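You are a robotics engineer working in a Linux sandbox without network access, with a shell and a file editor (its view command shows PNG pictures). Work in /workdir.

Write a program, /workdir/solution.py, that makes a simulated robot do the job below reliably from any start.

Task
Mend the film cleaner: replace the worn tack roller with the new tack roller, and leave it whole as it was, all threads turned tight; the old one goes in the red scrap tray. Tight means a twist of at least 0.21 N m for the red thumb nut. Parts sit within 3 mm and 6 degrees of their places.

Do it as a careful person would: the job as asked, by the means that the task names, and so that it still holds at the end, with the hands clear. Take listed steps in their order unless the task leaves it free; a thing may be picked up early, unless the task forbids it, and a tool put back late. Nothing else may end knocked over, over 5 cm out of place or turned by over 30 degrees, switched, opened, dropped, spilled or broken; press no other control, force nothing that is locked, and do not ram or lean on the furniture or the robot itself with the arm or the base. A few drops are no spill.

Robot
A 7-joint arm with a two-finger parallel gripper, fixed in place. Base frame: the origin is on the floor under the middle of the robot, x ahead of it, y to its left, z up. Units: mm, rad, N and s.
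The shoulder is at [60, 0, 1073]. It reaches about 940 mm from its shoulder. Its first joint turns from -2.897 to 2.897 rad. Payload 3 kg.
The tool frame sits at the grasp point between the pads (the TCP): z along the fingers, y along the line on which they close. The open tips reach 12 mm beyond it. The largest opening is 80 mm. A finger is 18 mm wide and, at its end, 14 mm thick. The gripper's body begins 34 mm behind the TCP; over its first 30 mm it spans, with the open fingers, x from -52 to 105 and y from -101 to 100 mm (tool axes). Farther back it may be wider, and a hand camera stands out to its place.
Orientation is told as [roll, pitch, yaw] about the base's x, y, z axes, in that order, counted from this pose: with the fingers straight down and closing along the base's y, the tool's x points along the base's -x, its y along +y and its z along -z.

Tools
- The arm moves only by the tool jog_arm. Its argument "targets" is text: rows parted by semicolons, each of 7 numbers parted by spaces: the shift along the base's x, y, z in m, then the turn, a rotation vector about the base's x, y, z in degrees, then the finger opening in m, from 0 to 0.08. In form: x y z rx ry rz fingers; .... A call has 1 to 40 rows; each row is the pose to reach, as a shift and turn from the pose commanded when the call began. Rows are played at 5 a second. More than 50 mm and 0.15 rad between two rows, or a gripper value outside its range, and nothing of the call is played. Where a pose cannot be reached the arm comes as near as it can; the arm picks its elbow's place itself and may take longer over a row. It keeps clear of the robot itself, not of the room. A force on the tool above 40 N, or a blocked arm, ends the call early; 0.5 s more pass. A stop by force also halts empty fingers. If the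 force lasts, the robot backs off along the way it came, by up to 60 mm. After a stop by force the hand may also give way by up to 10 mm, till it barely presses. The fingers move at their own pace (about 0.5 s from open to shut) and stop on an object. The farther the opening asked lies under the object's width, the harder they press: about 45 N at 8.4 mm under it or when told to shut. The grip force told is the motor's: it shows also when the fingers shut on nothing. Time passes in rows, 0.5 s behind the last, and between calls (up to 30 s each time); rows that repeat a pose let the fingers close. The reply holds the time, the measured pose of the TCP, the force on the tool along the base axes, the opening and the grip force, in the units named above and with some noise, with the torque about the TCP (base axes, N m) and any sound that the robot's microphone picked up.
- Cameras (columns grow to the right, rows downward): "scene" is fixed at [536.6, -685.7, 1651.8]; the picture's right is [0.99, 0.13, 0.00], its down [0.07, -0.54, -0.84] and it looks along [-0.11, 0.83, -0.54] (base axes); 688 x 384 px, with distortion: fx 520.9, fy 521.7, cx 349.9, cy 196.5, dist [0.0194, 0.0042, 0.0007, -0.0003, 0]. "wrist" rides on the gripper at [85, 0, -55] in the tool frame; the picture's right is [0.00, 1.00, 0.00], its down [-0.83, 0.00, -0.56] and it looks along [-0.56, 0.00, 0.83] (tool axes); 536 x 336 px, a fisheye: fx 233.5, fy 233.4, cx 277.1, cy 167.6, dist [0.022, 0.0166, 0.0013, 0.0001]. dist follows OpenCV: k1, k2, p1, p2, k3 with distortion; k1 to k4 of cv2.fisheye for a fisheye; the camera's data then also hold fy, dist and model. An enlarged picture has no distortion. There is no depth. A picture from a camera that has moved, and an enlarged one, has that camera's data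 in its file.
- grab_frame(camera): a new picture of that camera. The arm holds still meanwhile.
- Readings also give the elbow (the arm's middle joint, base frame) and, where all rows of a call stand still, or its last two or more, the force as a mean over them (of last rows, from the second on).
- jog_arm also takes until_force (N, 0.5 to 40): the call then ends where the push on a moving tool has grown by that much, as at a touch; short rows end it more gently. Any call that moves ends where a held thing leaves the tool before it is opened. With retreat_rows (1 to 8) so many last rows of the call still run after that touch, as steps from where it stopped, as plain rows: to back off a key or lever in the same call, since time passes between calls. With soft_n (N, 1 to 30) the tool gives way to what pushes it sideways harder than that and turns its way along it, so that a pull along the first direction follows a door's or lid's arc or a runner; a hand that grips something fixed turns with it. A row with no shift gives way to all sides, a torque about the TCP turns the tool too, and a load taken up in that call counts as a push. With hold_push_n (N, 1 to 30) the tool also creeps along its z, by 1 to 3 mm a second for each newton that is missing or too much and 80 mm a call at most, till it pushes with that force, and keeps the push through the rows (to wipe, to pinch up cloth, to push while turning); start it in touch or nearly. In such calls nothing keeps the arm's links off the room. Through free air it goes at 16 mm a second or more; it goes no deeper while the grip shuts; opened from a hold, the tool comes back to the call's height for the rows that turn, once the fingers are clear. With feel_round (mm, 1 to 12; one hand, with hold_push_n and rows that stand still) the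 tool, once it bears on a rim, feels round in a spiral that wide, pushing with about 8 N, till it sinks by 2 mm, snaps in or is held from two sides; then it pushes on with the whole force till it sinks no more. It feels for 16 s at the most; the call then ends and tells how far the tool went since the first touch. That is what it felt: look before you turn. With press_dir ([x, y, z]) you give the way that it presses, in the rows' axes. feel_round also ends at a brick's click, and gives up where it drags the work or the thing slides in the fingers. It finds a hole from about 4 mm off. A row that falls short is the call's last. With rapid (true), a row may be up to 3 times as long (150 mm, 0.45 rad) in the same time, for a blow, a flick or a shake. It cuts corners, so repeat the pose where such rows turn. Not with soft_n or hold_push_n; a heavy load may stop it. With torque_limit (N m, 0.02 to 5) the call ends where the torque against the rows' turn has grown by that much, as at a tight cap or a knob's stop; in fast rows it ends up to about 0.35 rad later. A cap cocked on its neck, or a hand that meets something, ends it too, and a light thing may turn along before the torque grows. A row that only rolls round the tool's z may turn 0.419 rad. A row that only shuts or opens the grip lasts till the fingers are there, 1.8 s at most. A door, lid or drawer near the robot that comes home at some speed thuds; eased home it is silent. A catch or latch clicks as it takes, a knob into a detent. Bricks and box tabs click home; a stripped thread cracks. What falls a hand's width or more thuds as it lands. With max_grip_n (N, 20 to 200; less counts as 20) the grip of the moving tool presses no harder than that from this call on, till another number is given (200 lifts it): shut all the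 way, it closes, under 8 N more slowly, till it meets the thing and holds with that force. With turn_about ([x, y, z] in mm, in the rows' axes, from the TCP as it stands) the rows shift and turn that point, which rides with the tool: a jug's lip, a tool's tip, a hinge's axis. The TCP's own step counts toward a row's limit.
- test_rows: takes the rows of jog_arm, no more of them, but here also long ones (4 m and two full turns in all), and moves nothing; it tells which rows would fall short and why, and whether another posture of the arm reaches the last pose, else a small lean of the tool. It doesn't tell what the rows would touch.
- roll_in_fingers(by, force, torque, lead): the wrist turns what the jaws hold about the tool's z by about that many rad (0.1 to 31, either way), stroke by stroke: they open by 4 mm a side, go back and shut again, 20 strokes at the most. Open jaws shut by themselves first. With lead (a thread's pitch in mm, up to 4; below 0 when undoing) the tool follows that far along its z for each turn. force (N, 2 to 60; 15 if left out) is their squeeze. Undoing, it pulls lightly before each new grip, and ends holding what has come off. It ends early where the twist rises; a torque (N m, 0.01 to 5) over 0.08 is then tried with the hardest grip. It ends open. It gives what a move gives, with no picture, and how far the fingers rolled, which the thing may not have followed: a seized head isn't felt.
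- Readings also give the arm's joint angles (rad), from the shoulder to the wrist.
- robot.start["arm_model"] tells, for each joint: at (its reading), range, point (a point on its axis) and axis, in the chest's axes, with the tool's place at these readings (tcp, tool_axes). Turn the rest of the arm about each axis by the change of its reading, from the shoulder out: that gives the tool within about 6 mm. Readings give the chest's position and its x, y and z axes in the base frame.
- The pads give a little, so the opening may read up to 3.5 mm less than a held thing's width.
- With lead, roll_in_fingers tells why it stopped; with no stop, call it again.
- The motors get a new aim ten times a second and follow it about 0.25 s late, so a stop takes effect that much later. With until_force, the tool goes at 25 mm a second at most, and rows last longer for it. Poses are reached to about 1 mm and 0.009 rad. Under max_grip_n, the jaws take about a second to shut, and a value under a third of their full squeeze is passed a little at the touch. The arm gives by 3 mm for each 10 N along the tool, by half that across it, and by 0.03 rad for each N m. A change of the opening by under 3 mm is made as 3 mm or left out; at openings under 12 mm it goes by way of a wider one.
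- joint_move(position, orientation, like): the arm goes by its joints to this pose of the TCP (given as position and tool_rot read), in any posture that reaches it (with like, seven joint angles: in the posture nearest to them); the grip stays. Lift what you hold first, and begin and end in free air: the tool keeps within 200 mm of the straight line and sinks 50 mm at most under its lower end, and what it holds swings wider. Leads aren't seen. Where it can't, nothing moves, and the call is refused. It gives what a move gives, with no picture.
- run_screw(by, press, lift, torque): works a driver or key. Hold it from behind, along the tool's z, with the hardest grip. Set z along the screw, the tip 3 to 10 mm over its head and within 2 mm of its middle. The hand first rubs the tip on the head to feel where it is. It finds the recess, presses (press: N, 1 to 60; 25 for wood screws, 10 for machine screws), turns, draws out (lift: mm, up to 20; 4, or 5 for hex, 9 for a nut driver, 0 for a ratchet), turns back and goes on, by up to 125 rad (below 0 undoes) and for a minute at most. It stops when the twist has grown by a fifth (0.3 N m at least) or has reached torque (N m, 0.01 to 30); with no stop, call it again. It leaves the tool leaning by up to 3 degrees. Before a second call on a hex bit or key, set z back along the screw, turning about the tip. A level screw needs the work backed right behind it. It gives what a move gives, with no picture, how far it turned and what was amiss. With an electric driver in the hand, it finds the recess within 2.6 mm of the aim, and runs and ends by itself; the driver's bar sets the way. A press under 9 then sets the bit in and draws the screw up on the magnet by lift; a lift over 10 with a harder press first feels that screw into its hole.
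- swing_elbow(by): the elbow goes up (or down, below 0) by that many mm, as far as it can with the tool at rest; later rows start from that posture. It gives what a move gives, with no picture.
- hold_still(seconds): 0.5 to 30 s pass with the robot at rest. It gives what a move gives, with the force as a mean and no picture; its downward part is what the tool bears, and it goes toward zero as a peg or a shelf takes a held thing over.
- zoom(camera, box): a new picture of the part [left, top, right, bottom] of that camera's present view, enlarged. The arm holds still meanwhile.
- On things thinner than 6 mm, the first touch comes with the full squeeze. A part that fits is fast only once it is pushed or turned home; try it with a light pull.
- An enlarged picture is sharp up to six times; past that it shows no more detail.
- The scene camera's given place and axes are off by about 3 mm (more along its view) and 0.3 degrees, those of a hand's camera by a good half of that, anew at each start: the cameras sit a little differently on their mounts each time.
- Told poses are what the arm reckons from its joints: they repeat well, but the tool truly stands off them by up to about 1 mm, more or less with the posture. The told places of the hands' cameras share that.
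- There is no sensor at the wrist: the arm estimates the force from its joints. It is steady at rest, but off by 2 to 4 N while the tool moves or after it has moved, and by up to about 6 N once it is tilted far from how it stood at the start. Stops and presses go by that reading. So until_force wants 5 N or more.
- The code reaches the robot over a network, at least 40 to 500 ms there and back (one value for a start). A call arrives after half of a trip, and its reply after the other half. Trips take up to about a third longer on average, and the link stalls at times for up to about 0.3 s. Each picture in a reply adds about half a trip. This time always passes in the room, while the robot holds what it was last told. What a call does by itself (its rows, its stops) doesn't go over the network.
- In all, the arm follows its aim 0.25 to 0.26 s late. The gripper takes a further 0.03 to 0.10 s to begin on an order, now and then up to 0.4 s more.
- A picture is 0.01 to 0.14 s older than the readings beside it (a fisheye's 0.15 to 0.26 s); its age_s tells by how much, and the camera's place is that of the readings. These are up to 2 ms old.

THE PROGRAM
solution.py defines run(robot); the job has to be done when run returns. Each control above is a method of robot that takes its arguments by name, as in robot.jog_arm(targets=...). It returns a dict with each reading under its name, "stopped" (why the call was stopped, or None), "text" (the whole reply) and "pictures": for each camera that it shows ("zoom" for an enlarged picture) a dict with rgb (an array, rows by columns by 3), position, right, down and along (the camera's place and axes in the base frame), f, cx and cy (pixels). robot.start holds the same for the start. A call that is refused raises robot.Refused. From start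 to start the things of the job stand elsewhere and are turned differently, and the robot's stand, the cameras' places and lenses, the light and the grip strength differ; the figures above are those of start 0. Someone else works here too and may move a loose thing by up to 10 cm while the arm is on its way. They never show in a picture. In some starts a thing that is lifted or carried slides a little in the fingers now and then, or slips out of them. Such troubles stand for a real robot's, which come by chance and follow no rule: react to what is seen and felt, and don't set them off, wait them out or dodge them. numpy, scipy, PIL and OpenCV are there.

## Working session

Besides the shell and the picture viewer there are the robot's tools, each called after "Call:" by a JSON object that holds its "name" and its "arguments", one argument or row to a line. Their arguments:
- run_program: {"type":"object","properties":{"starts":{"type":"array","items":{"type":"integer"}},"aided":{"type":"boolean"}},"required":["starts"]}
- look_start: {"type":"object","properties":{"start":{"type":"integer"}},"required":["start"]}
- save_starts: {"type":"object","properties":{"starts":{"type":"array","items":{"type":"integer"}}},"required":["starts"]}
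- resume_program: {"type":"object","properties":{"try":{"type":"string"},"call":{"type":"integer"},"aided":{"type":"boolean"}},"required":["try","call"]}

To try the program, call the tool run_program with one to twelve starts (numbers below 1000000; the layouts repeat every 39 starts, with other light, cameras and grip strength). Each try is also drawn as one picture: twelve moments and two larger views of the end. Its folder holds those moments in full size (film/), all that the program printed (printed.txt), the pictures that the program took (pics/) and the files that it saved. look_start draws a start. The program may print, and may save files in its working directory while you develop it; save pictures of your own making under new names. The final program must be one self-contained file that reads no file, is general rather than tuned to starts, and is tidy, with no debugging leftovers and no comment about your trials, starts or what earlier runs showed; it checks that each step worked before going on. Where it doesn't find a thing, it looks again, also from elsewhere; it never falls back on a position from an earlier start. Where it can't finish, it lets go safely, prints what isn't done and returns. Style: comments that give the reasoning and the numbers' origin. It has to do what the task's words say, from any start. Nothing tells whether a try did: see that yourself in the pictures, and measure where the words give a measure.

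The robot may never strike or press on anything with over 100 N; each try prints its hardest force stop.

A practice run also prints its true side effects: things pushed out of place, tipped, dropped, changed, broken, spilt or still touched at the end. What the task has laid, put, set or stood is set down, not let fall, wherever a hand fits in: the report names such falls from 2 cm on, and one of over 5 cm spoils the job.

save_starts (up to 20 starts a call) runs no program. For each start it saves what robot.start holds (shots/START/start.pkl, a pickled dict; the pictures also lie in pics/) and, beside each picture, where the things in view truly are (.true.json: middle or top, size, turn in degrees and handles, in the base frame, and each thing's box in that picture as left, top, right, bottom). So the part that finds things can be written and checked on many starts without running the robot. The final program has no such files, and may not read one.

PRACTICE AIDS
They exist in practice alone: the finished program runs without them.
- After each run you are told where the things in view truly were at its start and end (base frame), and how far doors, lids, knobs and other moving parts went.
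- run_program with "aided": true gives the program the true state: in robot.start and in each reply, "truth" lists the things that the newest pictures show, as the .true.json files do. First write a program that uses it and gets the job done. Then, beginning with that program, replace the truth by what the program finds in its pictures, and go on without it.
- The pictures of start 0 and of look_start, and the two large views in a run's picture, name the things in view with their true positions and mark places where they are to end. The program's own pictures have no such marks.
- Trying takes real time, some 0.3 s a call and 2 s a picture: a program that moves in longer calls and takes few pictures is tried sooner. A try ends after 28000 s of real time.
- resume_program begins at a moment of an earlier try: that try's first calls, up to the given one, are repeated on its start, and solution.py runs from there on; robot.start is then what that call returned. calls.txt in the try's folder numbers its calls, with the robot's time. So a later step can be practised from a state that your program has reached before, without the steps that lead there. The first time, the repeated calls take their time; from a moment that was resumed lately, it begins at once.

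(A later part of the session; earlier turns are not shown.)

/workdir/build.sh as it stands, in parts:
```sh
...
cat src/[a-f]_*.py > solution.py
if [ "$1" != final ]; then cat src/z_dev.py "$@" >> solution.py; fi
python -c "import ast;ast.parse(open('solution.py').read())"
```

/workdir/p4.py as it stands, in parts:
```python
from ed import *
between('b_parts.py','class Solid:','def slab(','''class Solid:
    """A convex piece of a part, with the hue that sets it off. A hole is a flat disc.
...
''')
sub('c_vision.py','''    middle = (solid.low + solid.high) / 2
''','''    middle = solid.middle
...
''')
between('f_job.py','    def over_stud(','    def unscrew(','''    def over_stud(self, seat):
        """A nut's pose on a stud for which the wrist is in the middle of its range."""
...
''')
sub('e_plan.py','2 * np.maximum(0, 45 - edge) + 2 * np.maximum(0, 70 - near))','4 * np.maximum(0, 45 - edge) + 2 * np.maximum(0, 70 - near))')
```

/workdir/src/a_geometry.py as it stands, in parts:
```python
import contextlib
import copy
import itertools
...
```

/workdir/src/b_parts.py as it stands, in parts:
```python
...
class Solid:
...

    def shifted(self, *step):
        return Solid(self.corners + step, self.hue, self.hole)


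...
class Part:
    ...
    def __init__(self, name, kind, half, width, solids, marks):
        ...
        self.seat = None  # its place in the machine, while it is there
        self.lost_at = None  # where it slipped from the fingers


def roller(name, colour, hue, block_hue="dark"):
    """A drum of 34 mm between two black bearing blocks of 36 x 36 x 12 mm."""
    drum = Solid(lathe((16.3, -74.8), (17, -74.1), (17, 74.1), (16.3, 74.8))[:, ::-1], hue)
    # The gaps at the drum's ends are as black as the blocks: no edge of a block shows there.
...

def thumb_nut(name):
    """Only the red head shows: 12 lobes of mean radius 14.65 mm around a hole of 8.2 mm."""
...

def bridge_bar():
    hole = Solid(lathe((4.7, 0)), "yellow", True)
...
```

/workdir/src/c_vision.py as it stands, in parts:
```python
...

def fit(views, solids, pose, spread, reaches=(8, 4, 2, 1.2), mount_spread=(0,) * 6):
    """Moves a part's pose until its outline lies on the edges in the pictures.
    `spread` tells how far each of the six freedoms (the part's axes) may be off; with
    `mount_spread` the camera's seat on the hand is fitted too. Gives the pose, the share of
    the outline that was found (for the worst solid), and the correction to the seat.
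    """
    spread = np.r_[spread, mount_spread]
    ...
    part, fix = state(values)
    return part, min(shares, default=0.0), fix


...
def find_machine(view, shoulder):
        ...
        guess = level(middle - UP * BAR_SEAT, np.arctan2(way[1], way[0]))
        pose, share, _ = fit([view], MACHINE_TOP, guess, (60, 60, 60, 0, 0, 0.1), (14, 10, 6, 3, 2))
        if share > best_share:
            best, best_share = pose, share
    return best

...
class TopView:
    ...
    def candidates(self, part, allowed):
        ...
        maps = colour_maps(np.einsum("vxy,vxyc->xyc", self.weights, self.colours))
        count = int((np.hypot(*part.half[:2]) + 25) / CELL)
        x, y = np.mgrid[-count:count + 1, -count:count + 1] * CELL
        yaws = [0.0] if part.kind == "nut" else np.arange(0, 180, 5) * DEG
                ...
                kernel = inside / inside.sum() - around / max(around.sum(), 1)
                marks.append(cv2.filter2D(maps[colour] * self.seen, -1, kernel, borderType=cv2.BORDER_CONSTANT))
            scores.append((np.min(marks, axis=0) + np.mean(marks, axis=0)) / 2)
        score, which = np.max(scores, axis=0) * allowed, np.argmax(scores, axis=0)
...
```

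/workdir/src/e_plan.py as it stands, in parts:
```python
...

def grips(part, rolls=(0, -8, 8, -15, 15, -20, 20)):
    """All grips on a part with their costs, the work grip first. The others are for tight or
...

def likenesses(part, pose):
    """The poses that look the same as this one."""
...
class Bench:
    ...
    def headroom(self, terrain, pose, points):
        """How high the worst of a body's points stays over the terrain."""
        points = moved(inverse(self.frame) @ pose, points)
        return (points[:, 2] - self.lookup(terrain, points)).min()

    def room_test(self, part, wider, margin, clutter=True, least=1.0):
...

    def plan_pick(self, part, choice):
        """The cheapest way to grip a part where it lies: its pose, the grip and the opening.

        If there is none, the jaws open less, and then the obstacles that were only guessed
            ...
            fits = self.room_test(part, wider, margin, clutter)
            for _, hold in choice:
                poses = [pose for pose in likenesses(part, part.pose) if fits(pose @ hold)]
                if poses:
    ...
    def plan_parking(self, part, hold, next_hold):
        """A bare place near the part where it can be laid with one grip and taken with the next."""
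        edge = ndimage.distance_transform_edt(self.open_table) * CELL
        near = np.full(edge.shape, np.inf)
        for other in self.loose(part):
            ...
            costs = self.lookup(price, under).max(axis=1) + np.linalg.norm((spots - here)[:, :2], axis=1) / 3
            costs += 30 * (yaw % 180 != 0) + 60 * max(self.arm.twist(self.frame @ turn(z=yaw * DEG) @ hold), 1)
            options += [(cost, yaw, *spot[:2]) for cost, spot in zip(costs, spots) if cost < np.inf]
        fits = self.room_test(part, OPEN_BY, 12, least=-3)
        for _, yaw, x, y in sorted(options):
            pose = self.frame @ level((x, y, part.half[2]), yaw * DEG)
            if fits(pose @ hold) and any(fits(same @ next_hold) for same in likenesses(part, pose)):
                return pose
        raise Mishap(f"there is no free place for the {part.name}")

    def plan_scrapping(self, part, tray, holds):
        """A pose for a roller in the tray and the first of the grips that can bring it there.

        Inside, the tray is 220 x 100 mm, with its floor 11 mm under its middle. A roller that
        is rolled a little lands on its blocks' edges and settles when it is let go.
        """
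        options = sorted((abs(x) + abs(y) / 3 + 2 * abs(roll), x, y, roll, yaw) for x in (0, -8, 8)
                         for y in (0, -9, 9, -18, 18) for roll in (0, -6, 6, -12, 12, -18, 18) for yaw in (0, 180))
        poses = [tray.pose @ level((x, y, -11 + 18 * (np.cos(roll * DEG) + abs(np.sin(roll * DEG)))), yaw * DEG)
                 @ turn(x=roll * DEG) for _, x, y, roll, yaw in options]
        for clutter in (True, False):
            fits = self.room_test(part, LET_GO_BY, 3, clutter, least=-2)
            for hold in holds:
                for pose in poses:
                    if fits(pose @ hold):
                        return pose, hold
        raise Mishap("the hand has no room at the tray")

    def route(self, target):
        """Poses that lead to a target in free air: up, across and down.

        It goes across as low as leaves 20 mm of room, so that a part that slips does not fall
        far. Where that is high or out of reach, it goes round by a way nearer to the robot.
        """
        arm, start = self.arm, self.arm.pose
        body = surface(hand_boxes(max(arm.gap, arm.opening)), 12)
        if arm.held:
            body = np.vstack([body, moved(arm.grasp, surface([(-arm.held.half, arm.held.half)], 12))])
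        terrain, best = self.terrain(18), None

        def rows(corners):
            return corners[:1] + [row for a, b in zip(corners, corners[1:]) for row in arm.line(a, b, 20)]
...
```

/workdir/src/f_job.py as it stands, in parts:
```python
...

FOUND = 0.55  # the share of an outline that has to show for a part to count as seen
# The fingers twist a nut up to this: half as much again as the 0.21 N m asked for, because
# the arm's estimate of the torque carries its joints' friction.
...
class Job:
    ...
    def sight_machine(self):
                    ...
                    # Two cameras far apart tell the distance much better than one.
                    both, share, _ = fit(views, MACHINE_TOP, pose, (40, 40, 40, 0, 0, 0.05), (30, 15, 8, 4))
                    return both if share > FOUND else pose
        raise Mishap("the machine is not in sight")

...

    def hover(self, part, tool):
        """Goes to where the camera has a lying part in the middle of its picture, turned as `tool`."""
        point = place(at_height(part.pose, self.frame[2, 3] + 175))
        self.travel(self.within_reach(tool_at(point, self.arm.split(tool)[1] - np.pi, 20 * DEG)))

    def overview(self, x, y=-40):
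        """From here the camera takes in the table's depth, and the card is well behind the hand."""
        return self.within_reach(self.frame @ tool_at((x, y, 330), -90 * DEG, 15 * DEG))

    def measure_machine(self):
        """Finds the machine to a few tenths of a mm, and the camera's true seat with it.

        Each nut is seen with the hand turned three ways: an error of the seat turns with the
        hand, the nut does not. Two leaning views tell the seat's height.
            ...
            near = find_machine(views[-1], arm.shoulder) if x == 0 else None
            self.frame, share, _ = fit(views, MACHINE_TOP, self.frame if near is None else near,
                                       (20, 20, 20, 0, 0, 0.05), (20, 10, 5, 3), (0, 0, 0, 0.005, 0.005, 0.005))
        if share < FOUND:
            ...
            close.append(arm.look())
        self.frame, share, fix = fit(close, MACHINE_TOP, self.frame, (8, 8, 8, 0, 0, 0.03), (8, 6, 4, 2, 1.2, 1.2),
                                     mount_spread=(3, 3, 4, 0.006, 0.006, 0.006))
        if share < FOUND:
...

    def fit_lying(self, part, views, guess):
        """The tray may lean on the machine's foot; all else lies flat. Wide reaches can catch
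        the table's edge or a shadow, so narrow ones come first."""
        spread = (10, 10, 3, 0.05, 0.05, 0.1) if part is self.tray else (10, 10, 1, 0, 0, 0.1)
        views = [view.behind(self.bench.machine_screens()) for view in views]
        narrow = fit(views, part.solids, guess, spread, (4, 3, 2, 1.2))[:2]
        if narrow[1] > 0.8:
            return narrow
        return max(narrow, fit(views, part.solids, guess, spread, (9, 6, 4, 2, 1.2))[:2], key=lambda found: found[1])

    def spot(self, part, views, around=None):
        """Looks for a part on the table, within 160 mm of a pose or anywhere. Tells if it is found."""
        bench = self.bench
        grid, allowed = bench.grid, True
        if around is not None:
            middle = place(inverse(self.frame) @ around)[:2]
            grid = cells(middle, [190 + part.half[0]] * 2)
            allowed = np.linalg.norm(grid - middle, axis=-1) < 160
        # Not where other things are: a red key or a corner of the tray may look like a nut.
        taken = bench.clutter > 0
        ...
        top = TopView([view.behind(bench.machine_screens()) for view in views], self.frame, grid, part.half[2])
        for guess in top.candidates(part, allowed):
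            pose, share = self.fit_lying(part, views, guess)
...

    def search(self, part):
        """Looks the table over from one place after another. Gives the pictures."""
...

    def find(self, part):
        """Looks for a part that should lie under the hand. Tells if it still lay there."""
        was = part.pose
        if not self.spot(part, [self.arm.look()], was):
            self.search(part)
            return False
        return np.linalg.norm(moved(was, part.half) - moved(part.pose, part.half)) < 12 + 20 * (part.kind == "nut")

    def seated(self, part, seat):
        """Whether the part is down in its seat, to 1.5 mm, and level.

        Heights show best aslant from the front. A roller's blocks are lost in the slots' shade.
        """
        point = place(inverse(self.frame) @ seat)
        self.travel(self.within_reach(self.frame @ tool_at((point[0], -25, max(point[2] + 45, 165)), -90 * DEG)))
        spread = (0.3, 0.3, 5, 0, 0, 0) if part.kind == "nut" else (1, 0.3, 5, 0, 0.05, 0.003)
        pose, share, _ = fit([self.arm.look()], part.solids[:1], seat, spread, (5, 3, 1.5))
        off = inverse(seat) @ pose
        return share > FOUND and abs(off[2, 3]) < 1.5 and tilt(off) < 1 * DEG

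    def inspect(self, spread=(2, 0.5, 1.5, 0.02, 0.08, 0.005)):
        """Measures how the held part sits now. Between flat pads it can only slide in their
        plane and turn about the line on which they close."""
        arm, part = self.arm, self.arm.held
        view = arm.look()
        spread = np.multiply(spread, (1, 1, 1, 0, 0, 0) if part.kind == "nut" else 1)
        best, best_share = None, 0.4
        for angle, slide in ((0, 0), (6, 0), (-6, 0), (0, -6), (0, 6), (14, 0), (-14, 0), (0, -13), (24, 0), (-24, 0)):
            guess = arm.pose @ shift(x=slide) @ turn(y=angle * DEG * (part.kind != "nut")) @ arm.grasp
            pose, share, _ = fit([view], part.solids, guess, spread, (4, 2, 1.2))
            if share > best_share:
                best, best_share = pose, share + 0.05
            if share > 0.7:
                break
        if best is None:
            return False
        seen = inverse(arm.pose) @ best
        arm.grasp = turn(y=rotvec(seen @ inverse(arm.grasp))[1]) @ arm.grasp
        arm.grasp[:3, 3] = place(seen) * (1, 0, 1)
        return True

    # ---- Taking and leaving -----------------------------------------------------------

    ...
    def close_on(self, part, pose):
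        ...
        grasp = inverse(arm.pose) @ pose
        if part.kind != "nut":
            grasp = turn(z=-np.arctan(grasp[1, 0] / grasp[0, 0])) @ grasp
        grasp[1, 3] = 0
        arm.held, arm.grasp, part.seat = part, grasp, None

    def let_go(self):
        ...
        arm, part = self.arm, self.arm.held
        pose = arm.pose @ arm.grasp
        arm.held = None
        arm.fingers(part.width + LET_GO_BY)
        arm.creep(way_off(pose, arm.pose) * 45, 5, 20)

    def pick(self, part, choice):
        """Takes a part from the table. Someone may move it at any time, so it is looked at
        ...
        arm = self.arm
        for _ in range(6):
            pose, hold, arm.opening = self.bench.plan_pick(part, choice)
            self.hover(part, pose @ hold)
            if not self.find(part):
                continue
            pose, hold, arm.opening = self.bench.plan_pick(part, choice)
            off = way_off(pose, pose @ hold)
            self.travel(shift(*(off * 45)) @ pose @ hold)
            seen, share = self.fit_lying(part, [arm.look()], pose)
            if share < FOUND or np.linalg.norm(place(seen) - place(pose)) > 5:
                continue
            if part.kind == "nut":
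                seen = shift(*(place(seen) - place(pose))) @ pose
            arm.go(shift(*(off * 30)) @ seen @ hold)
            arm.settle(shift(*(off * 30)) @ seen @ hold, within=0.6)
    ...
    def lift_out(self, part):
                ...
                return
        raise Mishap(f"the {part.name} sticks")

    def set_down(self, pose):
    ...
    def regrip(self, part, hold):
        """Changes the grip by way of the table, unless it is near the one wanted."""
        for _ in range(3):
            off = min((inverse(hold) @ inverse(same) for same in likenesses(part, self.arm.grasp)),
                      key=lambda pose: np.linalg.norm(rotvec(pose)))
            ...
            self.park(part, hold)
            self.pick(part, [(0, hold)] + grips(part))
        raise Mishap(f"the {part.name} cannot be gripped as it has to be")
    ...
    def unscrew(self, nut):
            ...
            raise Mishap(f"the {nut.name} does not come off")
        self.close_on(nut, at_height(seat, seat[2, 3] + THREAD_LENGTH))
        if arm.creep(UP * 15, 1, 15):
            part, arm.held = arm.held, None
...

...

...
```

View /workdir/pics/v.png

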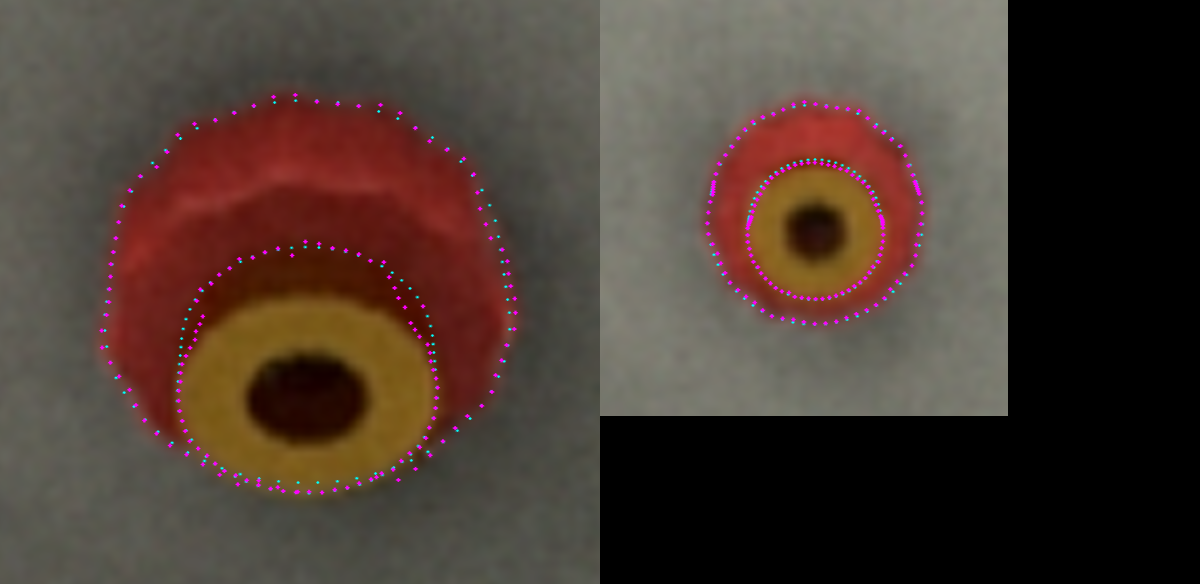

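```bash
cd /workdir && cp -r src src_023 && cat > e1.py <<'E'
from ed import *
# ---------- parts
sub('b_parts.py','''    def shifted(self, *step):
        return Solid(self.corners + step, self.hue, self.hole)
''','''    def shifted(self, *step):
        return Solid(self.corners + step, self.hue, self.hole)
''')
between('b_parts.py','def thumb_nut(name):','def bridge_bar','''# A nut's red head has 12 lobes of mean radius 14.65 mm. The brass boss lies under it.
NUT_HEAD = Solid(lathe((13.25, -2.9), (14.65, -1.5), (14.65, 7.1), (13.25, 8.5)), "red")
NUT_BOSS = Solid(lathe((9, -8.5), (9, -2.9)), "yellow")


def thumb_nut(name):
    hole = Solid(lathe((4.1, 8.5)), "any", True)
    return Part(name, "nut", (15, 15, 8.5), 29.2, [NUT_HEAD, hole], [("red", 0, 11, 11)])


def nut_on_table(lean):
    """A nut's pose over a point of the table when it leans toward x: 0 upright, pi upside down."""
    pose = turn(y=lean)
    return raised(pose, -moved(pose, np.vstack([NUT_HEAD.corners, NUT_BOSS.corners]))[:, 2].min())


''')
sub('b_parts.py','''        self.lost_at = None  # where it slipped from the fingers
''','''        self.lost_at = None  # where it slipped from the fingers

    def looks(self, pose):
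        """The solids that show at a pose: a nut's boss does only when the nut has tumbled."""
        return [NUT_HEAD, NUT_BOSS] if self.kind == "nut" and tilt(pose) > 30 * DEG else self.solids
''')
# ---------- vision
sub('a_geometry.py','import contextlib\n','import collections\nimport contextlib\n')
sub('c_vision.py','''def fit(views, solids,''','''# What a fit gives: the pose, the share of the outline that was found (for the worst solid, and
# for all solids and holes together), and the correction to the camera's seat.
Match = collections.namedtuple("Match", "pose share overall fix")


def fit(views, solids,''')
sub('c_vision.py','''    `mount_spread` the camera's seat on the hand is fitted too. Gives the pose, the share of
    the outline that was found (for the worst solid), and the correction to the seat.
''','''    `mount_spread` the camera's seat on the hand is fitted too.
''')
sub('c_vision.py','''    return part, min(shares, default=0.0), fix
''','''    return Match(part, min(shares, default=0.0), hits.sum() / max(tried.sum(), 1), fix)


def best_match(matches, good):
    """The first match with a good share, or else the best one. Later ones are not worked out."""
    best = Match(None, 0.0, 0.0, None)
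    for match in matches:
        if match.share > best.share:
            best = match
        if best.share > good:
            break
    return best
''')
sub('c_vision.py','''        pose, share, _ = fit([view], MACHINE_TOP, guess, (60, 60, 60, 0, 0, 0.1), (14, 10, 6, 3, 2))
        if share > best_share:
            best, best_share = pose, share
''','''        match = fit([view], MACHINE_TOP, guess, (60, 60, 60, 0, 0, 0.1), (14, 10, 6, 3, 2))
        if match.share > best_share:
            best, best_share = match.pose, match.share
''')
sub('c_vision.py','''                marks.append(cv2.filter2D(maps[colour] * self.seen, -1, kernel, borderType=cv2.BORDER_CONSTANT))
''','''                marks.append(cv2.filter2D(maps[colour], -1, kernel, borderType=cv2.BORDER_CONSTANT))
''')
sub('c_vision.py','''        count = int((np.hypot(*part.half[:2]) + 25) / CELL)
''','''        # A part that is half hidden rather goes on out of sight than over bare table.
        maps = {colour: np.where(self.seen, values, 0.25) for colour, values in maps.items()}
        count = int((np.hypot(*part.half[:2]) + 25) / CELL)
''')
# ---------- plan
between('e_plan.py','def grips(part','def likenesses','''# Near the table the hand can pitch only so far before its camera or its back touches.
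PITCH_RANGE = -28, 45


def grips(part, rolls=(0, -8, 8, -15, 15, -20, 20)):
    """All grips on a part with their costs, the work grip first. The others are for tight or
    far places. Farther than 50 mm from its middle, a roller's weight turns it in the pads."""
    if part.kind == "roller":
        others = [(20 + abs(x) / 2 + 60 * (abs(x) > 50) + abs(pitch - 13) / 2 + abs(roll),
                   grip(x, min(abs(roll) / 2, 7.5), pitch, roll))
                  for x in (3, -25, 25, -50, 50, -63, 63) for pitch in (13, 0, 25, -12, 36, -24) for roll in rolls]
    elif part.kind == "bar":
        others = [(20 + abs(x) / 2 + abs(pitch), grip(x, 8.5 + abs(pitch) / 10, pitch))
                  for x in (0, -30, 30) for pitch in (0, 15, -15, 30)]
    else:
        others = nut_grips(tilt(part.pose))
    body = surface(hand_boxes(0)[4:7])
    others = [(cost, pose) for cost, pose in others if box_distance(moved(pose, body), -part.half, part.half).min() > 3]
    return [(0.0, WORK_GRIPS[part.kind])] + sorted(others, key=lambda entry: entry[0])


def nut_grips(lean):
    """Grips on the head of a nut that leans so far. Those nearest to its axis cost least: the
    hand can then pitch the other way and leave the nut some 70 degrees more upright."""
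    others = []
    for side, pitch in itertools.product((1, -1), (*PITCH_RANGE, -15, 0, 15, 30)):
        lying = nut_on_table(side * lean)
        x, _, z = moved(lying, NUT_HEAD.middle)
        hold = inverse(lying) @ grip(x, max(z + 3, 16.5), pitch)
        others.append((20 + abs(pitch_of(hold)) / DEG, hold))
    return others


def pitch_of(hold):
    return np.arctan2(hold[0, 2], -hold[2, 2])


''')
sub('e_plan.py','''        """How high the worst of a body's points stays over the terrain."""
        points = moved(inverse(self.frame) @ pose, points)
        return (points[:, 2] - self.lookup(terrain, points)).min()
''','''        """How high the worst of a body's points stays over the terrain, at one pose or at many."""
        points = np.c_[points, np.ones(len(points))] @ np.swapaxes(inverse(self.frame) @ pose, -1, -2)
        return (points[..., 2] - self.lookup(terrain, points)).min(axis=-1)
''')
sub('e_plan.py','''    def plan_pick(self, part, choice):
        """The cheapest way to grip a part where it lies: its pose, the grip and the opening.
''','''    def plan_pick(self, part, wanted):
        """The wanted or else the cheapest way to grip a part where it lies: its pose, the grip
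        and the opening.
''')
sub('e_plan.py','''            for _, hold in choice:
''','''            for _, hold in [(0.0, wanted)] + grips(part):
''')
sub('e_plan.py','''        fits = self.room_test(part, OPEN_BY, 12, least=-3)
        for _, yaw, x, y in sorted(options):
            pose = self.frame @ level((x, y, part.half[2]), yaw * DEG)
            if fits(pose @ hold) and any(fits(same @ next_hold) for same in likenesses(part, pose)):
                return pose
''','''        fits = self.room_test(part, OPEN_BY, 12, least=-3)
        for _, yaw, x, y in sorted(options):
            spot = self.frame @ level((x, y, 0), yaw * DEG)
            if fits(spot @ lying @ hold) and any(fits(same @ next_hold) for same in likenesses(part, spot @ upright)):
                return spot @ lying
''')
sub('e_plan.py','''        edge = ndimage.distance_transform_edt(self.open_table) * CELL
''','''        lying = upright = shift(z=part.half[2])
        if part.kind == "nut":
            lying = nut_on_table(pitch_of(hold) - np.clip(pitch_of(hold), *np.multiply(PITCH_RANGE, DEG)))
        edge = ndimage.distance_transform_edt(self.open_table) * CELL
''')
sub('e_plan.py','''self.frame @ turn(z=yaw * DEG) @ hold), 1)''','''self.frame @ turn(z=yaw * DEG) @ lying @ hold), 1)''')
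between('e_plan.py','    def plan_scrapping','    def route','''    def plan_scrapping(self, part, tray, holds):
        """The cheapest pose for a roller in the tray, and the grip that brings it there.

        Inside, the tray is 220 x 100 mm, with its floor 11 mm under its middle. A roller that
        is rolled a little lands on its blocks' edges and settles when it is let go. Where the
        hand does not fit all the way down, up to 12 mm may be missing, at a high cost.
        """
        prices, poses, corners = [], [], surface([(-part.half, part.half)], 300)
        for x, y, skew, roll, yaw in itertools.product((0, -8, 8, -14, 14), (0, -9, 9, -18, 18), (0, -7, 7, -14, 14),
                                                       range(-30, 31, 6), (0, 180)):
            pose = level((x, y, 0), (yaw + skew) * DEG) @ turn(x=roll * DEG)
            if np.all(np.abs(moved(pose, corners)[:, :2]) < (106, 45)):
                prices.append(abs(x) + abs(y) / 3 + abs(skew) + 2 * abs(roll))
                poses.append(tray.pose @ raised(pose, -11 - moved(pose, corners)[:, 2].min()))
        arm, hand, options = self.arm, surface(hand_boxes(part.width + LET_GO_BY), 12), []
        for doubt, terrain in ((0, self.terrain(3, part)), (200, self.terrain(3, part, clutter=False))):
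            for price, hold in holds:
                if options and price + doubt > min(options)[0]:
                    break
                missing = np.maximum(-2 - self.headroom(terrain, np.array(poses) @ hold, hand), 0)
                costs = doubt + price + np.array(prices) + 15 * missing
                for k in np.argsort(costs):
                    pose = raised(poses[k], missing[k])
                    if missing[k] < 12 and arm.reaches(pose @ hold) and arm.twist(pose @ hold) < 155 * DEG:
                        options.append((costs[k], len(options), pose, hold))
                        break
        if not options:
            raise Mishap("the hand has no room at the tray")
        return min(options)[2:]

''')
# ---------- job
J='f_job.py'
sub(J,'''                    both, share, _ = fit(views, MACHINE_TOP, pose, (40, 40, 40, 0, 0, 0.05), (30, 15, 8, 4))
                    return both if share > FOUND else pose
''','''                    both = fit(views, MACHINE_TOP, pose, (40, 40, 40, 0, 0, 0.05), (30, 15, 8, 4))
                    return both.pose if both.share > FOUND else pose
''')
sub(J,'self.frame, share, _ = fit(views, MACHINE_TOP, self.frame if near is None else near,\n                                       (20','self.frame, share, _, _ = fit(views, MACHINE_TOP, self.frame if near is None else near,\n                                          (20')
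sub(J,'self.frame, share, fix = fit(close, MACHINE_TOP, self.frame, (8, 8, 8, 0, 0, 0.03), (8, 6, 4, 2, 1.2, 1.2),\n                                     mount','self.frame, share, _, fix = fit(close, MACHINE_TOP, self.frame, (8, 8, 8, 0, 0, 0.03), (8, 6, 4, 2, 1.2, 1.2),\n                                        mount')
sub(J,'''FOUND = 0.55  # the share of an outline that has to show for a part to count as seen
''','''# The shares of an outline that have to show for a part to count as seen, and as plainly seen.
FOUND, PLAIN = 0.55, 0.8
''')
between(J,'    def hover(self, part, tool):','    def overview','''    def hover(self, part, tool):
        """Goes to where the camera has a lying part in the middle of its picture, turned as `tool`.

        A held roller fills the picture's middle, so then the hand keeps 150 mm to the side.
        """
        arm = self.arm
        pose = tool_at(place(at_height(part.pose, self.frame[2, 3] + 175)), arm.split(tool)[1] - np.pi, 20 * DEG)
        if arm.held:
            outward = place(pose) - moved(self.frame, (0, 300, 0))  # from the card, which stands tall
            pose = pose @ shift(y=np.copysign(150, pose[:3, 1] @ outward))
        self.travel(self.within_reach(pose))

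''')
between(J,'    def fit_lying(self','    def spot','''    def fit_lying(self, part, views, guess):
        """The tray may lean on the machine's foot; all else lies flat. Wide reaches can catch
        the table's edge or a shadow, so narrow ones come first."""
        spread = [(10, 10, 3), (0.05, 0.05, 0.1)] if part is self.tray else [(10, 10, 1), (0, 0, 0.1)]
        spread = np.ravel(spread @ np.abs(guess[:3, :3]).round(2))
        views = [view.behind(self.bench.machine_screens()) for view in views]
        return best_match((fit(views, part.looks(guess), guess, spread, reaches)
                           for reaches in ((4, 3, 2, 1.2), (9, 6, 4, 2, 1.2))), PLAIN)

    def ways_to_lie(self, part, guess):
        """Poses to try around a guess. From above, a nut's outline is the same upside down as
        upright, so that is ruled out first, by the boss."""
        if part.kind != "nut":
            return [guess @ level((0, y, 0), yaw * DEG) for y, yaw in ((0, 0), (0, 3), (0, -3), (6, 0), (-6, 0))]
        foot = at_height(level(place(guess)), self.frame[2, 3])
        ways = [(0, 180), (0, 0)] + [(yaw, 90) for yaw in range(0, 360, 30)]
        return [foot @ turn(z=yaw * DEG) @ nut_on_table(lean * DEG) for yaw, lean in ways]

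''')
between(J,'        for guess in top.candidates(part, allowed):','    def search','''        guesses = itertools.chain([] if around is None else [around], top.candidates(part, allowed))
        match = best_match((self.fit_lying(part, views, pose)
                            for guess in guesses for pose in self.ways_to_lie(part, guess)), PLAIN)
        if match.share < FOUND:
            return False
        # Of the poses that look alike, the nearest keeps the part the way round it was.
        was = match.pose if part.pose is None or part.kind == "nut" else part.pose
        part.pose = max(likenesses(part, match.pose), key=lambda same: same[:3, 0] @ was[:3, 0])
        return True

''')
between(J,'    def find(self, part):','    # ---- Taking and leaving','''    def find(self, part):
        """Looks for a part that should lie under the hand. Tells if it still lay there."""
        was = part.pose
        if not self.spot(part, [self.look_past()], was):
            self.search(part)
            return False
        end = part.half * (part.kind != "nut")
        return np.linalg.norm(moved(was, end) - moved(part.pose, end)) < 12

    def seated(self, part, seat, within=1.5):
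        """Whether the part is level and down in its seat.

        Heights show best aslant from the front. A roller's blocks are lost in the slots' shade.
        """
        point = place(inverse(self.frame) @ seat)
        self.travel(self.within_reach(self.frame @ tool_at((point[0], -25, max(point[2] + 45, 165)), -90 * DEG)))
        spread = (0.3, 0.3, 5, 0, 0, 0) if part.kind == "nut" else (1, 0.3, 5, 0, 0.05, 0.003)
        match = fit([self.arm.look()], part.solids[:1], seat, spread, (5, 3, 1.5))
        off = inverse(seat) @ match.pose
        return match.share > FOUND and abs(off[2, 3]) < within and tilt(off) < 1 * DEG

    def inspect(self, spread=(2, 0.5, 1.5, 0.02, 0.08, 0.005)):
        """Measures how the held part sits now. Between flat pads it can only slide in their
        plane and turn about the line on which they close.

        Dark blocks in a dark slot show no outline, so all solids count together. A guess far
        from the known grasp has to fit clearly better to be believed.
        """
        arm, part = self.arm, self.arm.held
        view = arm.look()
        slides = [shift(x, 0, z) for x, z in ((0, 0), (-5, 0), (5, 0), (0, 5), (0, -5), (-11, 0), (11, 0))]
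        if part.kind == "nut":
            spread = (spread[0], 0.5, spread[2], 0, 0, 0)
        else:
            slides += [turn(y=angle * DEG) for angle in (6, -6, 14, -14, 24, -24)]
        best, to_beat = None, 0.4
        for slide in slides:
            guess = arm.pose @ slide @ arm.grasp
            match = fit([view], part.looks(guess), guess, spread, (4, 2, 1.2))
            if match.overall > to_beat:
                best, to_beat = match.pose, match.overall + 0.1
            if to_beat > 0.9:
                break
        if best is not None:
            seen = inverse(arm.pose) @ best
            arm.grasp = turn(y=rotvec(seen @ inverse(arm.grasp))[1]) @ arm.grasp
            arm.grasp[:3, 3] = place(seen) * (1, 0, 1)

''')
sub(J,'''        if part.kind != "nut":
            grasp = turn(z=-np.arctan(grasp[1, 0] / grasp[0, 0])) @ grasp
        grasp[1, 3] = 0
''','''        grasp[:3, :3] = (turn(*np.cross((0, 1, 0), grasp[:3, 0]) * grasp[1, 0]) @ grasp)[:3, :3]
        grasp[1, 3] = 0
''')
sub(J,'''        pose = arm.pose @ arm.grasp
        arm.held = None
        arm.fingers(part.width + LET_GO_BY)
        arm.creep(way_off(pose, arm.pose) * 45, 5, 20)
''','''        arm.held = None
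        arm.fingers(part.width + LET_GO_BY)
        arm.creep(way_off(arm.pose) * 45, 5, 20)
''')
sub(J,'def pick(self, part, choice):','def pick(self, part, wanted):')
sub(J,'plan_pick(part, choice)','plan_pick(part, wanted)',2)
sub(J,'off = way_off(pose, pose @ hold)','off = way_off(pose @ hold)')
sub(J,'''            seen, share = self.fit_lying(part, [arm.look()], pose)
''','''            seen, share, _, _ = self.fit_lying(part, [arm.look()], pose)
''')
sub(J,'''            if part.kind == "nut":
                seen = shift(*(place(seen) - place(pose))) @ pose
''','')
sub(J,'''        raise Mishap(f"the {part.name} sticks")
''','''        part.seat = seat
        self.let_go()
        raise Mishap(f"the {part.name} sticks")
''')
sub(J,'''        for _ in range(3):
            off = min(''','''        for _ in range(5):
            off = min(''')
sub(J,'self.pick(part, [(0, hold)] + grips(part))','self.pick(part, hold)')
sub(J,'self.pick(part, grips(part))','self.pick(part, WORK_GRIPS[part.kind])')
sub(J,'''        self.close_on(nut, at_height(seat, seat[2, 3] + THREAD_LENGTH))
        if arm.creep(UP * 15, 1, 15):
            part, arm.held = arm.held, None
            part.seat = self.seats[part]
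            arm.fingers(nut.width + OPEN_BY)
            raise Mishap(f"the {nut.name} still hangs on its thread")
        self.inspect((0.5, 0.5, 3, 0, 0, 0))
''','''        self.close_on(nut, arm.pose @ inverse(WORK_GRIPS["nut"]))
        if arm.creep(UP * 15, 1, 15):
            nut.seat = self.seats[nut]
            self.let_go()
            raise Mishap(f"the {nut.name} still hangs on its thread")
        self.inspect((0.5, 0.5, 3, 0, 0, 0))
''')
sub(J,'''            reply = arm.roll(by=31, force=20, lead=THREAD_PITCH, torque=TIGHT)
''','''            # The second try is made with the hardest grip, lest the pads slide on a tight nut.
            reply = arm.roll(by=6 if stops else 31, force=60 if stops else 20, lead=THREAD_PITCH, torque=TIGHT)
''')
sub(J,'''        if stops < 2 or not self.seated(nut, nut.seat):
            raise Mishap(f"the {nut.name} is not down and tight")
''','''        if stops < 2 or not self.seated(nut, nut.seat):
            if not self.seated(nut, raised(nut.seat, 5), within=7):
                nut.seat, nut.lost_at = None, nut.pose
            raise Mishap(f"the {nut.name} is not down and tight")
''')
between(J,'    def scrap(self, part):','    def look_past','''    def scrap(self, part):
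        """Lays the worn roller in the tray. Someone may move that, so it is looked at from
        beside it, where all of it shows, and again from just over it."""
        arm, tray = self.arm, self.tray
        for _ in range(8):
            self.hover(tray, tray.pose @ min(likenesses(tray, WORK_GRIPS["roller"]),
                                             key=lambda hold: arm.twist(tray.pose @ hold)))
            if not self.find(tray):
                continue
            # Another grip means a way over the table, so it costs more.
            holds = [(0, inverse(arm.grasp))] + [(50 + cost, hold) for cost, hold in grips(part, rolls=(0,))]
            pose, hold = self.bench.plan_scrapping(part, tray, holds)
            if hold is not holds[0][1]:
                self.regrip(part, hold)
                continue
            self.travel(raised(pose @ hold, 42))
            self.inspect()
            match = fit([self.look_past()], tray.solids, tray.pose, (2, 2, 1, 0, 0, 0.01), (3, 2))
            if match.share < FOUND:
                continue
            self.set_down(pose)
            if not self.in_tray(part):
                part.lost_at = pose
                raise Mishap(f"the {part.name} does not lie in the tray")
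            return
        raise Mishap("the tray does not stay in one place")

''')
between(J,'    def in_tray(self, part):','    def line_up','''    def in_tray(self, part):
        """Whether a roller lies flat on the tray's floor, where its edges show against the red."""
        tray, solids = self.tray, roller("", "", "not red", "not red").solids
        self.hover(tray, self.arm.pose)
        view = self.arm.look()
        self.spot(tray, [view], tray.pose)
        was = inverse(tray.pose) @ part.pose
        ways = [(*place(was)[:2], heading(was))] + [(x, y, yaw) for x in (0, -14, 14) for y, yaw in (
            (0, 0), (-14, 0), (14, 0), (-28, 0), (28, 0), (0, 0.2), (0, -0.2))]
        match = best_match((fit([view], solids, tray.pose @ level((x, y, 7), yaw), (10, 10, 2, 0, 0, 0.1), (12, 8, 4, 2))
                            for x, y, yaw in ways), FOUND)
        if match.share < FOUND:
            return False
        part.pose = match.pose
        ends_at = moved(inverse(tray.pose) @ match.pose, [(-89, 0, 0), (89, 0, 0)])
        return np.all(np.abs(ends_at - (0, 0, 7)) < (112, 42, 6))

''')
between(J,'    def take(self, part):','    def get_clear','''    def take(self, part):
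        if part.seat is None:
            self.pick(part, WORK_GRIPS[part.kind])
        elif part.kind == "nut":
            self.unscrew(part)
        else:
            self.lift_out(part)

    def recover(self, part):
        """Finds a part that has slipped. Tells whether it is the worn roller, lying in the tray."""
        lost, seat, part.lost_at = part.lost_at, self.seats[part], None
        part.pose = level(place(at_height(lost, self.frame[2, 3] + part.half[2])), heading(lost))
        if np.linalg.norm(place(lost)[:2] - place(seat)[:2]) < 15 and self.seated(part, seat, within=8):
            part.pose = part.seat = seat
        elif part is self.worn and np.linalg.norm(place(part.pose) - place(self.tray.pose)) < 150:
            return self.in_tray(part)
        return False

''')
sub(J,'''        for _ in range(6):
            try:
                if self.arm.held is not part:
''','''        for _ in range(8):
            try:
                if part.lost_at is not None and self.recover(part):
                    return None
                if self.arm.held is not part:
''')
between(J,'def way_off(','def ends','''def way_off(tool):
    """The way in which open fingers leave a part: as steeply up as their plane allows."""
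    return unit(UP - tool[:3, 1] * tool[2, 1])


''')
# dev
sub('z_dev.py',"wrap(Job, 'fit_lying', lambda j, r, p, *a: (uv(r[0]), round(r[1], 2)))\n","")
sub('z_dev.py',"_S['share'] = round(float(r[1]), 2); _S['pose'] = r[0]; return r","_S['share'] = (round(float(r[1]), 2), round(float(r[2]), 2)); _S['pose'] = r[0]; _S['fits'] = _S.get('fits', 0) + 1; return r")
sub('z_dev.py',"(p.name, r, r and uv(p.pose), _S.get('share'), tr(p))","(p.name, r, r and uv(p.pose), _S.get('share'), 'n', _S.pop('fits', 0), tr(p))")
sub('z_dev.py',"(r, 'part', uv(j.arm.pose @ j.arm.grasp), 'raw', uv(_S['pose']), _S['share'], 'hold'","(uv(j.arm.pose @ j.arm.grasp), _S['share'], 'n', _S.pop('fits', 0), 'hold'")
sub('z_dev.py',"    if m[2, 2] < 0: m = m","    if m[2, 2] < -0.3: m = m")
E
python e1.py && ./build.sh && python - <<'E'
import sys; sys.path.insert(0,'/workdir')
from lib import *
for p in (-28,0,45): print(p, pitch_of(grip(0,6,p))/DEG, pitch_of(nut_on_table(10*DEG)@grip(0,6,p))/DEG)
for lean in (0,90,180):
    n=thumb_nut(''); n.pose=nut_on_table(lean*DEG)
    print(lean,[(round(c),round(pitch_of(h)/DEG),place(inverse(h)@shift(*NUT_HEAD.middle)).round(1).tolist()) for c,h in grips(n)[1:4]])
g=turn(z=0.1)@turn(y=0.5); g2=turn(*np.cross((0,1,0),g[:3,0])*g[1,0])@g; print(g[1,0],g2[1,0])
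E
```

```text
-28 -28.0 -38.0
0 0.0 -10.0
45 45.0 35.0
0 [(20, 0, [0.0, 0.0, 5.2]), (20, 0, [0.0, 0.0, 5.2]), (35, -15, [1.3, 0.0, 5.0])]
90 [(65, -45, [-2.1, 0.0, 2.1]), (80, -60, [-1.5, 0.0, 2.6]), (82, 62, [1.4, -0.0, 2.6])]
180 [(155, -135, [-7.6, 0.0, 7.6]), (155, -135, [-7.6, -0.0, 7.6]), (170, -150, [-5.4, 0.0, 9.4])]
0.08761206554319244 0.00044936944090363595
```

```bash
cd /workdir && python - <<'E'
from ed import *
sub('e_plan.py','max(z + 3, 16.5)','max(z + 5, 16.5)')
sub('f_job.py','''        elif part is self.worn and np.linalg.norm(place(part.pose) - place(self.tray.pose)) < 150:
            return self.in_tray(part)
        return False
''','''        elif part is self.worn and np.linalg.norm(place(lost) - place(self.tray.pose)) < 180 and self.in_tray(part):
            return True
        else:
            self.hover(part, self.arm.pose)
            self.find(part)
        return False
''')
E
cat > m9.py <<'E'
from lib import *
import types,time
rng=np.random.default_rng(0)
def mk(n): return {'bridge bar':bridge_bar(),'worn tack roller':roller(n,'dull','any'),'new tack roller':roller(n,'blue','blue'),'white adhesive roll':roller(n,'white','any')}.get(n,thumb_nut(n))
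res={}
for run in sys.argv[2:]:
  log=open(run+'/log.txt').read().split('\n')
  for l in log:
    m=re.match(r'\s*[\d.]+ #(\d+)\s+inspect .*?(T\(.*)',l)
    if not m: continue
    n=int(m[1]); v,d=lview(f'{run}/v{n:04d}.pkl'); F=d['frame']; part=mk(d['held'])
    T=[list(map(float,t)) for t in re.findall(r'T\((\S+) (\S+) (\S+) y(\S+) t([^)]+)\)',m[2])]
    g0=d['grasp']; P=inverse(F)@d['tool']@g0; t=min(T,key=lambda t:np.linalg.norm(t[:3]-place(P)))
    if part.kind=='nut' and g0[2,3]>9: g0=g0.copy(); g0[2,3]=6
    def go(g):
        a=types.SimpleNamespace(held=part,grasp=g.copy(),pose=d['tool'],look=lambda:v); j=types.SimpleNamespace(arm=a); Job.inspect(j); return a.grasp
    g=go(g0); P=inverse(F)@d['tool']@g; e=place(P)-t[:3]; et=abs(np.arcsin(P[2,0]))/DEG-t[4]
    bad=np.abs(e).max()>2.2 or (abs(et)>1.6 and part.kind!='nut' and t[4]<45 and abs(P[2,1])<.03)
    if bad: print(run,n,part.name,'err',e.round(1),round(et,1),'prior err',(place(inverse(F)@d['tool']@g0)-t[:3]).round(1))
    r=res.setdefault(part.name.split()[-1] if part.kind=='nut' else part.name,[0,0,0,0]); r[0]+=1; r[1]+=bad
    if int(sys.argv[1]) and not bad:
        s=shift(rng.uniform(-8,8),0,rng.uniform(-4,4))@turn(y=rng.uniform(-8,8)*DEG*(part.kind!='nut')); g2=go(s@g); dd=inverse(g)@g2
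        b=np.abs(place(dd)).max()>1.2 or np.linalg.norm(rotvec(dd))>1*DEG; r[2]+=1; r[3]+=b
        if b: print('   pert',run[-8:],n,part.name,place(s).round(1),round(rotvec(s)[1]/DEG),'->',place(dd).round(1),round(rotvec(dd)[1]/DEG,1),'z',round(P[2,3]))
print(res)
E
time python m9.py 1 runs/023_start{0,22,47,27}
```

```text
runs/023_start0 94 bridge bar err [ 1.1 -0.1  0.4] 2.4 prior err [ 0.4 -0.1  0.2]
runs/023_start0 138 worn tack roller err [-13.9  -0.4   1.6] 0.5 prior err [ 0.3 -0.3  0.9]
runs/023_start0 204 new tack roller err [3.7 0.5 0.2] 1.5 prior err [0.4 0.5 0.1]
runs/023_start0 208 new tack roller err [ 3.6  0.5 -0.1] 0.5 prior err [ 0.7  0.5 -2.6]
   pert 3_start0 212 new tack roller [ 6.2  0.  -2.2] 2 -> [ 2.5 -0.   0.5] 0.2 z 61
runs/023_start0 255 new tack roller err [ 3.1 -0.2  0.5] 0.8 prior err [ 0.6 -0.2  0.5]
   pert 3_start0 289 white adhesive roll [-6.3  0.   1. ] 7 -> [-1.2  0.   2.6] -7.6 z 117
runs/023_start0 292 white adhesive roll err [ 1.6 -0.2 -0.3] 2.5 prior err [ 1.9 -0.2  0.8]
runs/023_start0 295 white adhesive roll err [ 2.4 -0.2  1.2] 0.2 prior err [ 0.7 -0.2  0.1]
runs/023_start0 314 bridge bar err [1.3 0.4 0. ] 1.8 prior err [1.2 0.4 0.8]
runs/023_start0 326 bridge bar err [1.5 0.6 0.7] 3.5 prior err [1.1 0.6 0.4]
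runs/023_start22 95 bridge bar err [ 0.5 -0.1  0.2] 1.9 prior err [ 0.2 -0.1 -0.4]
   pert _start22 120 white adhesive roll [5.8 0.  3.8] 7 -> [ 0.7  0.  -4. ] -3.0 z 169
   pert _start22 231 new tack roller [-6.9  0.   2.7] -7 -> [-1.7  0.  -0.4] 0.5 z 117
runs/023_start22 234 new tack roller err [-0.3  0.   1.1] 4.2 prior err [ 1.2  0.  -0.2]
   pert _start22 238 new tack roller [-2.5  0.  -0.6] 7 -> [ 2.6 -0.   0.8] 0.3 z 60
   pert _start22 269 white adhesive roll [5.  0.  0.5] -3 -> [ 3.7 -0.  -0. ] -2.0 z 106
   pert _start22 308 bridge bar [ 7.3  0.  -1. ] 1 -> [ 0.1 -0.  -0.3] 1.4 z 165
runs/023_start22 323 bridge bar err [ 0.7 -0.4  1. ] 2.4 prior err [ 0.4 -0.4  0.5]
runs/023_start47 118 bridge bar err [ 1.3 -0.9 -0.6] 1.9 prior err [ 1.3 -1.  -0.6]
runs/023_start47 142 white adhesive roll err [ 2.1  0.1 -3.4] 1.6 prior err [ 1.3  0.1 -1.2]
   pert _start47 145 white adhesive roll [-0.2  0.   3.8] 4 -> [ 0.6 -0.  -3.4] -2.6 z 43
   pert _start47 165 worn tack roller [6.1 0.  0.1] -2 -> [14.5 -0.   0.3] -0.5 z 67
runs/023_start47 193 new tack roller err [ 2.6 -0.  -0.4] 0.3 prior err [ 2.6 -0.  -0.5]
   pert _start47 196 new tack roller [6.1 0.  2.5] 3 -> [ 3.2 -0.  -0. ] -0.1 z 117
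runs/023_start47 199 new tack roller err [ 2.6 -0.7 -0.1] -1.1 prior err [ 1.3 -0.7 -0. ]
runs/023_start47 250 white adhesive roll err [ 2.7 -0.9 -0.4] 0.1 prior err [ 1.7 -0.9 -0.3]
runs/023_start47 253 white adhesive roll err [ 2.4 -0.9 -1.2] 2.0 prior err [ 2.9 -0.9 -0.6]
runs/023_start47 256 white adhesive roll err [ 4.6 -0.4 -0.4] 0.5 prior err [ 2.4 -0.4 -1.1]
runs/023_start47 322 bridge bar err [ 2.4 -1.4 -0.8] 0.1 prior err [ 2.  -1.4 -0.1]
   pert _start27 49 left thumb nut [ 1.1  0.  -3.9] 0 -> [-1.5  0.6  1. ] -0.0 z 164
   pert _start27 90 right thumb nut [1.2 0.  0.8] 0 -> [-1.3  0.5  0.8] 0.0 z 36
runs/023_start27 112 bridge bar err [ 0.4 -0.1 -0.7] 2.0 prior err [-0.2 -0.1 -0.8]
   pert _start27 115 bridge bar [-6.8  0.  -0. ] 4 -> [-0.1  0.  -0.1] -1.9 z 32
   pert _start27 157 worn tack roller [ 6.   0.  -0.2] 7 -> [ 0.3 -0.  -1.7] -1.4 z 168
   pert _start27 190 worn tack roller [-6.8  0.  -3.4] 6 -> [-6.4 -0.   0.7] -1.4 z 69
   pert _start27 199 worn tack roller [ 2.1  0.  -0. ] -5 -> [ 1.5  0.  -0.3] 0.6 z 41
   pert _start27 237 worn tack roller [ 2.8  0.  -1.5] 3 -> [ 0.2 -0.2 -1.1] -1.0 z 41
   pert _start27 268 worn tack roller [-6.5  0.   0.6] -5 -> [-6.   0.  -0.6] 0.1 z 42
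{'nut': [22, np.int64(0), 22, np.int64(2)], 'bridge bar': [14, np.int64(8), 6, np.int64(2)], 'white adhesive roll': [23, np.int64(6), 17, np.int64(4)], 'worn tack roller': [17, np.int64(1), 16, np.int64(6)], 'new tack roller': [24, np.int64(6), 18, np.int64(4)]}
real	0m23.606s
user	0m23.413s
sys	0m0.099s
```

```bash
cd /workdir && cat > m10.py <<'E'
from lib import *
ims=[]
bar=bridge_bar()
for f in ('023_start0/v0094','023_start0/v0097','023_start0/v0314','023_start22/v0095','023_start47/v0118','023_start27/v0112','023_start0/v0326','023_start22/v0308'):
    v,d=lview(f'runs/{f}.pkl'); P=d['tool']@d['grasp']
    m=fit([v],bar.solids[:1],P,(0,0.5,1.5,0.02,0.08,0.005),(4,2,1.2)); P=m.pose
    x=STUD*np.sign((inverse(P)@v.pose)[0,3])
    im=cv2.resize(v.picture['rgb'],None,fx=5,fy=5,interpolation=cv2.INTER_CUBIC)
    im=draw(v,[Solid(lathe((5,6)),'y',True).shifted(x,0,0)],P,5,im=im); im=draw(v,[Solid(lathe((5,-6)),'y',True).shifted(x,0,0)],P,5,im=im,col=(255,0,0))
    c=v.project(moved(P,(x,0,6))).astype(int); y0=max(c[1]-32,0)
    ims.append(im[y0*5:(y0+64)*5,(c[0]-32)*5:(c[0]+32)*5]); print(f,round(m.share,2),place(inverse(P)@v.pose))
sheet(ims,4)
E
python m10.py
```

```text
023_start0/v0094 0.86 [113.75  -1.47  64.03]
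023_start0/v0097 0.86 [112.99  -1.48  63.74]
023_start0/v0314 0.9 [113.85  -0.75  65.71]
023_start22/v0095 1.0 [114.53   0.61  61.99]
023_start47/v0118 0.97 [114.39  -0.27  63.37]
023_start27/v0112 0.93 [115.83  -0.99  63.25]
023_start0/v0326 0.97 [113.81  -0.78  65.25]
023_start22/v0308 1.0 [114.43   0.83  62.55]
```

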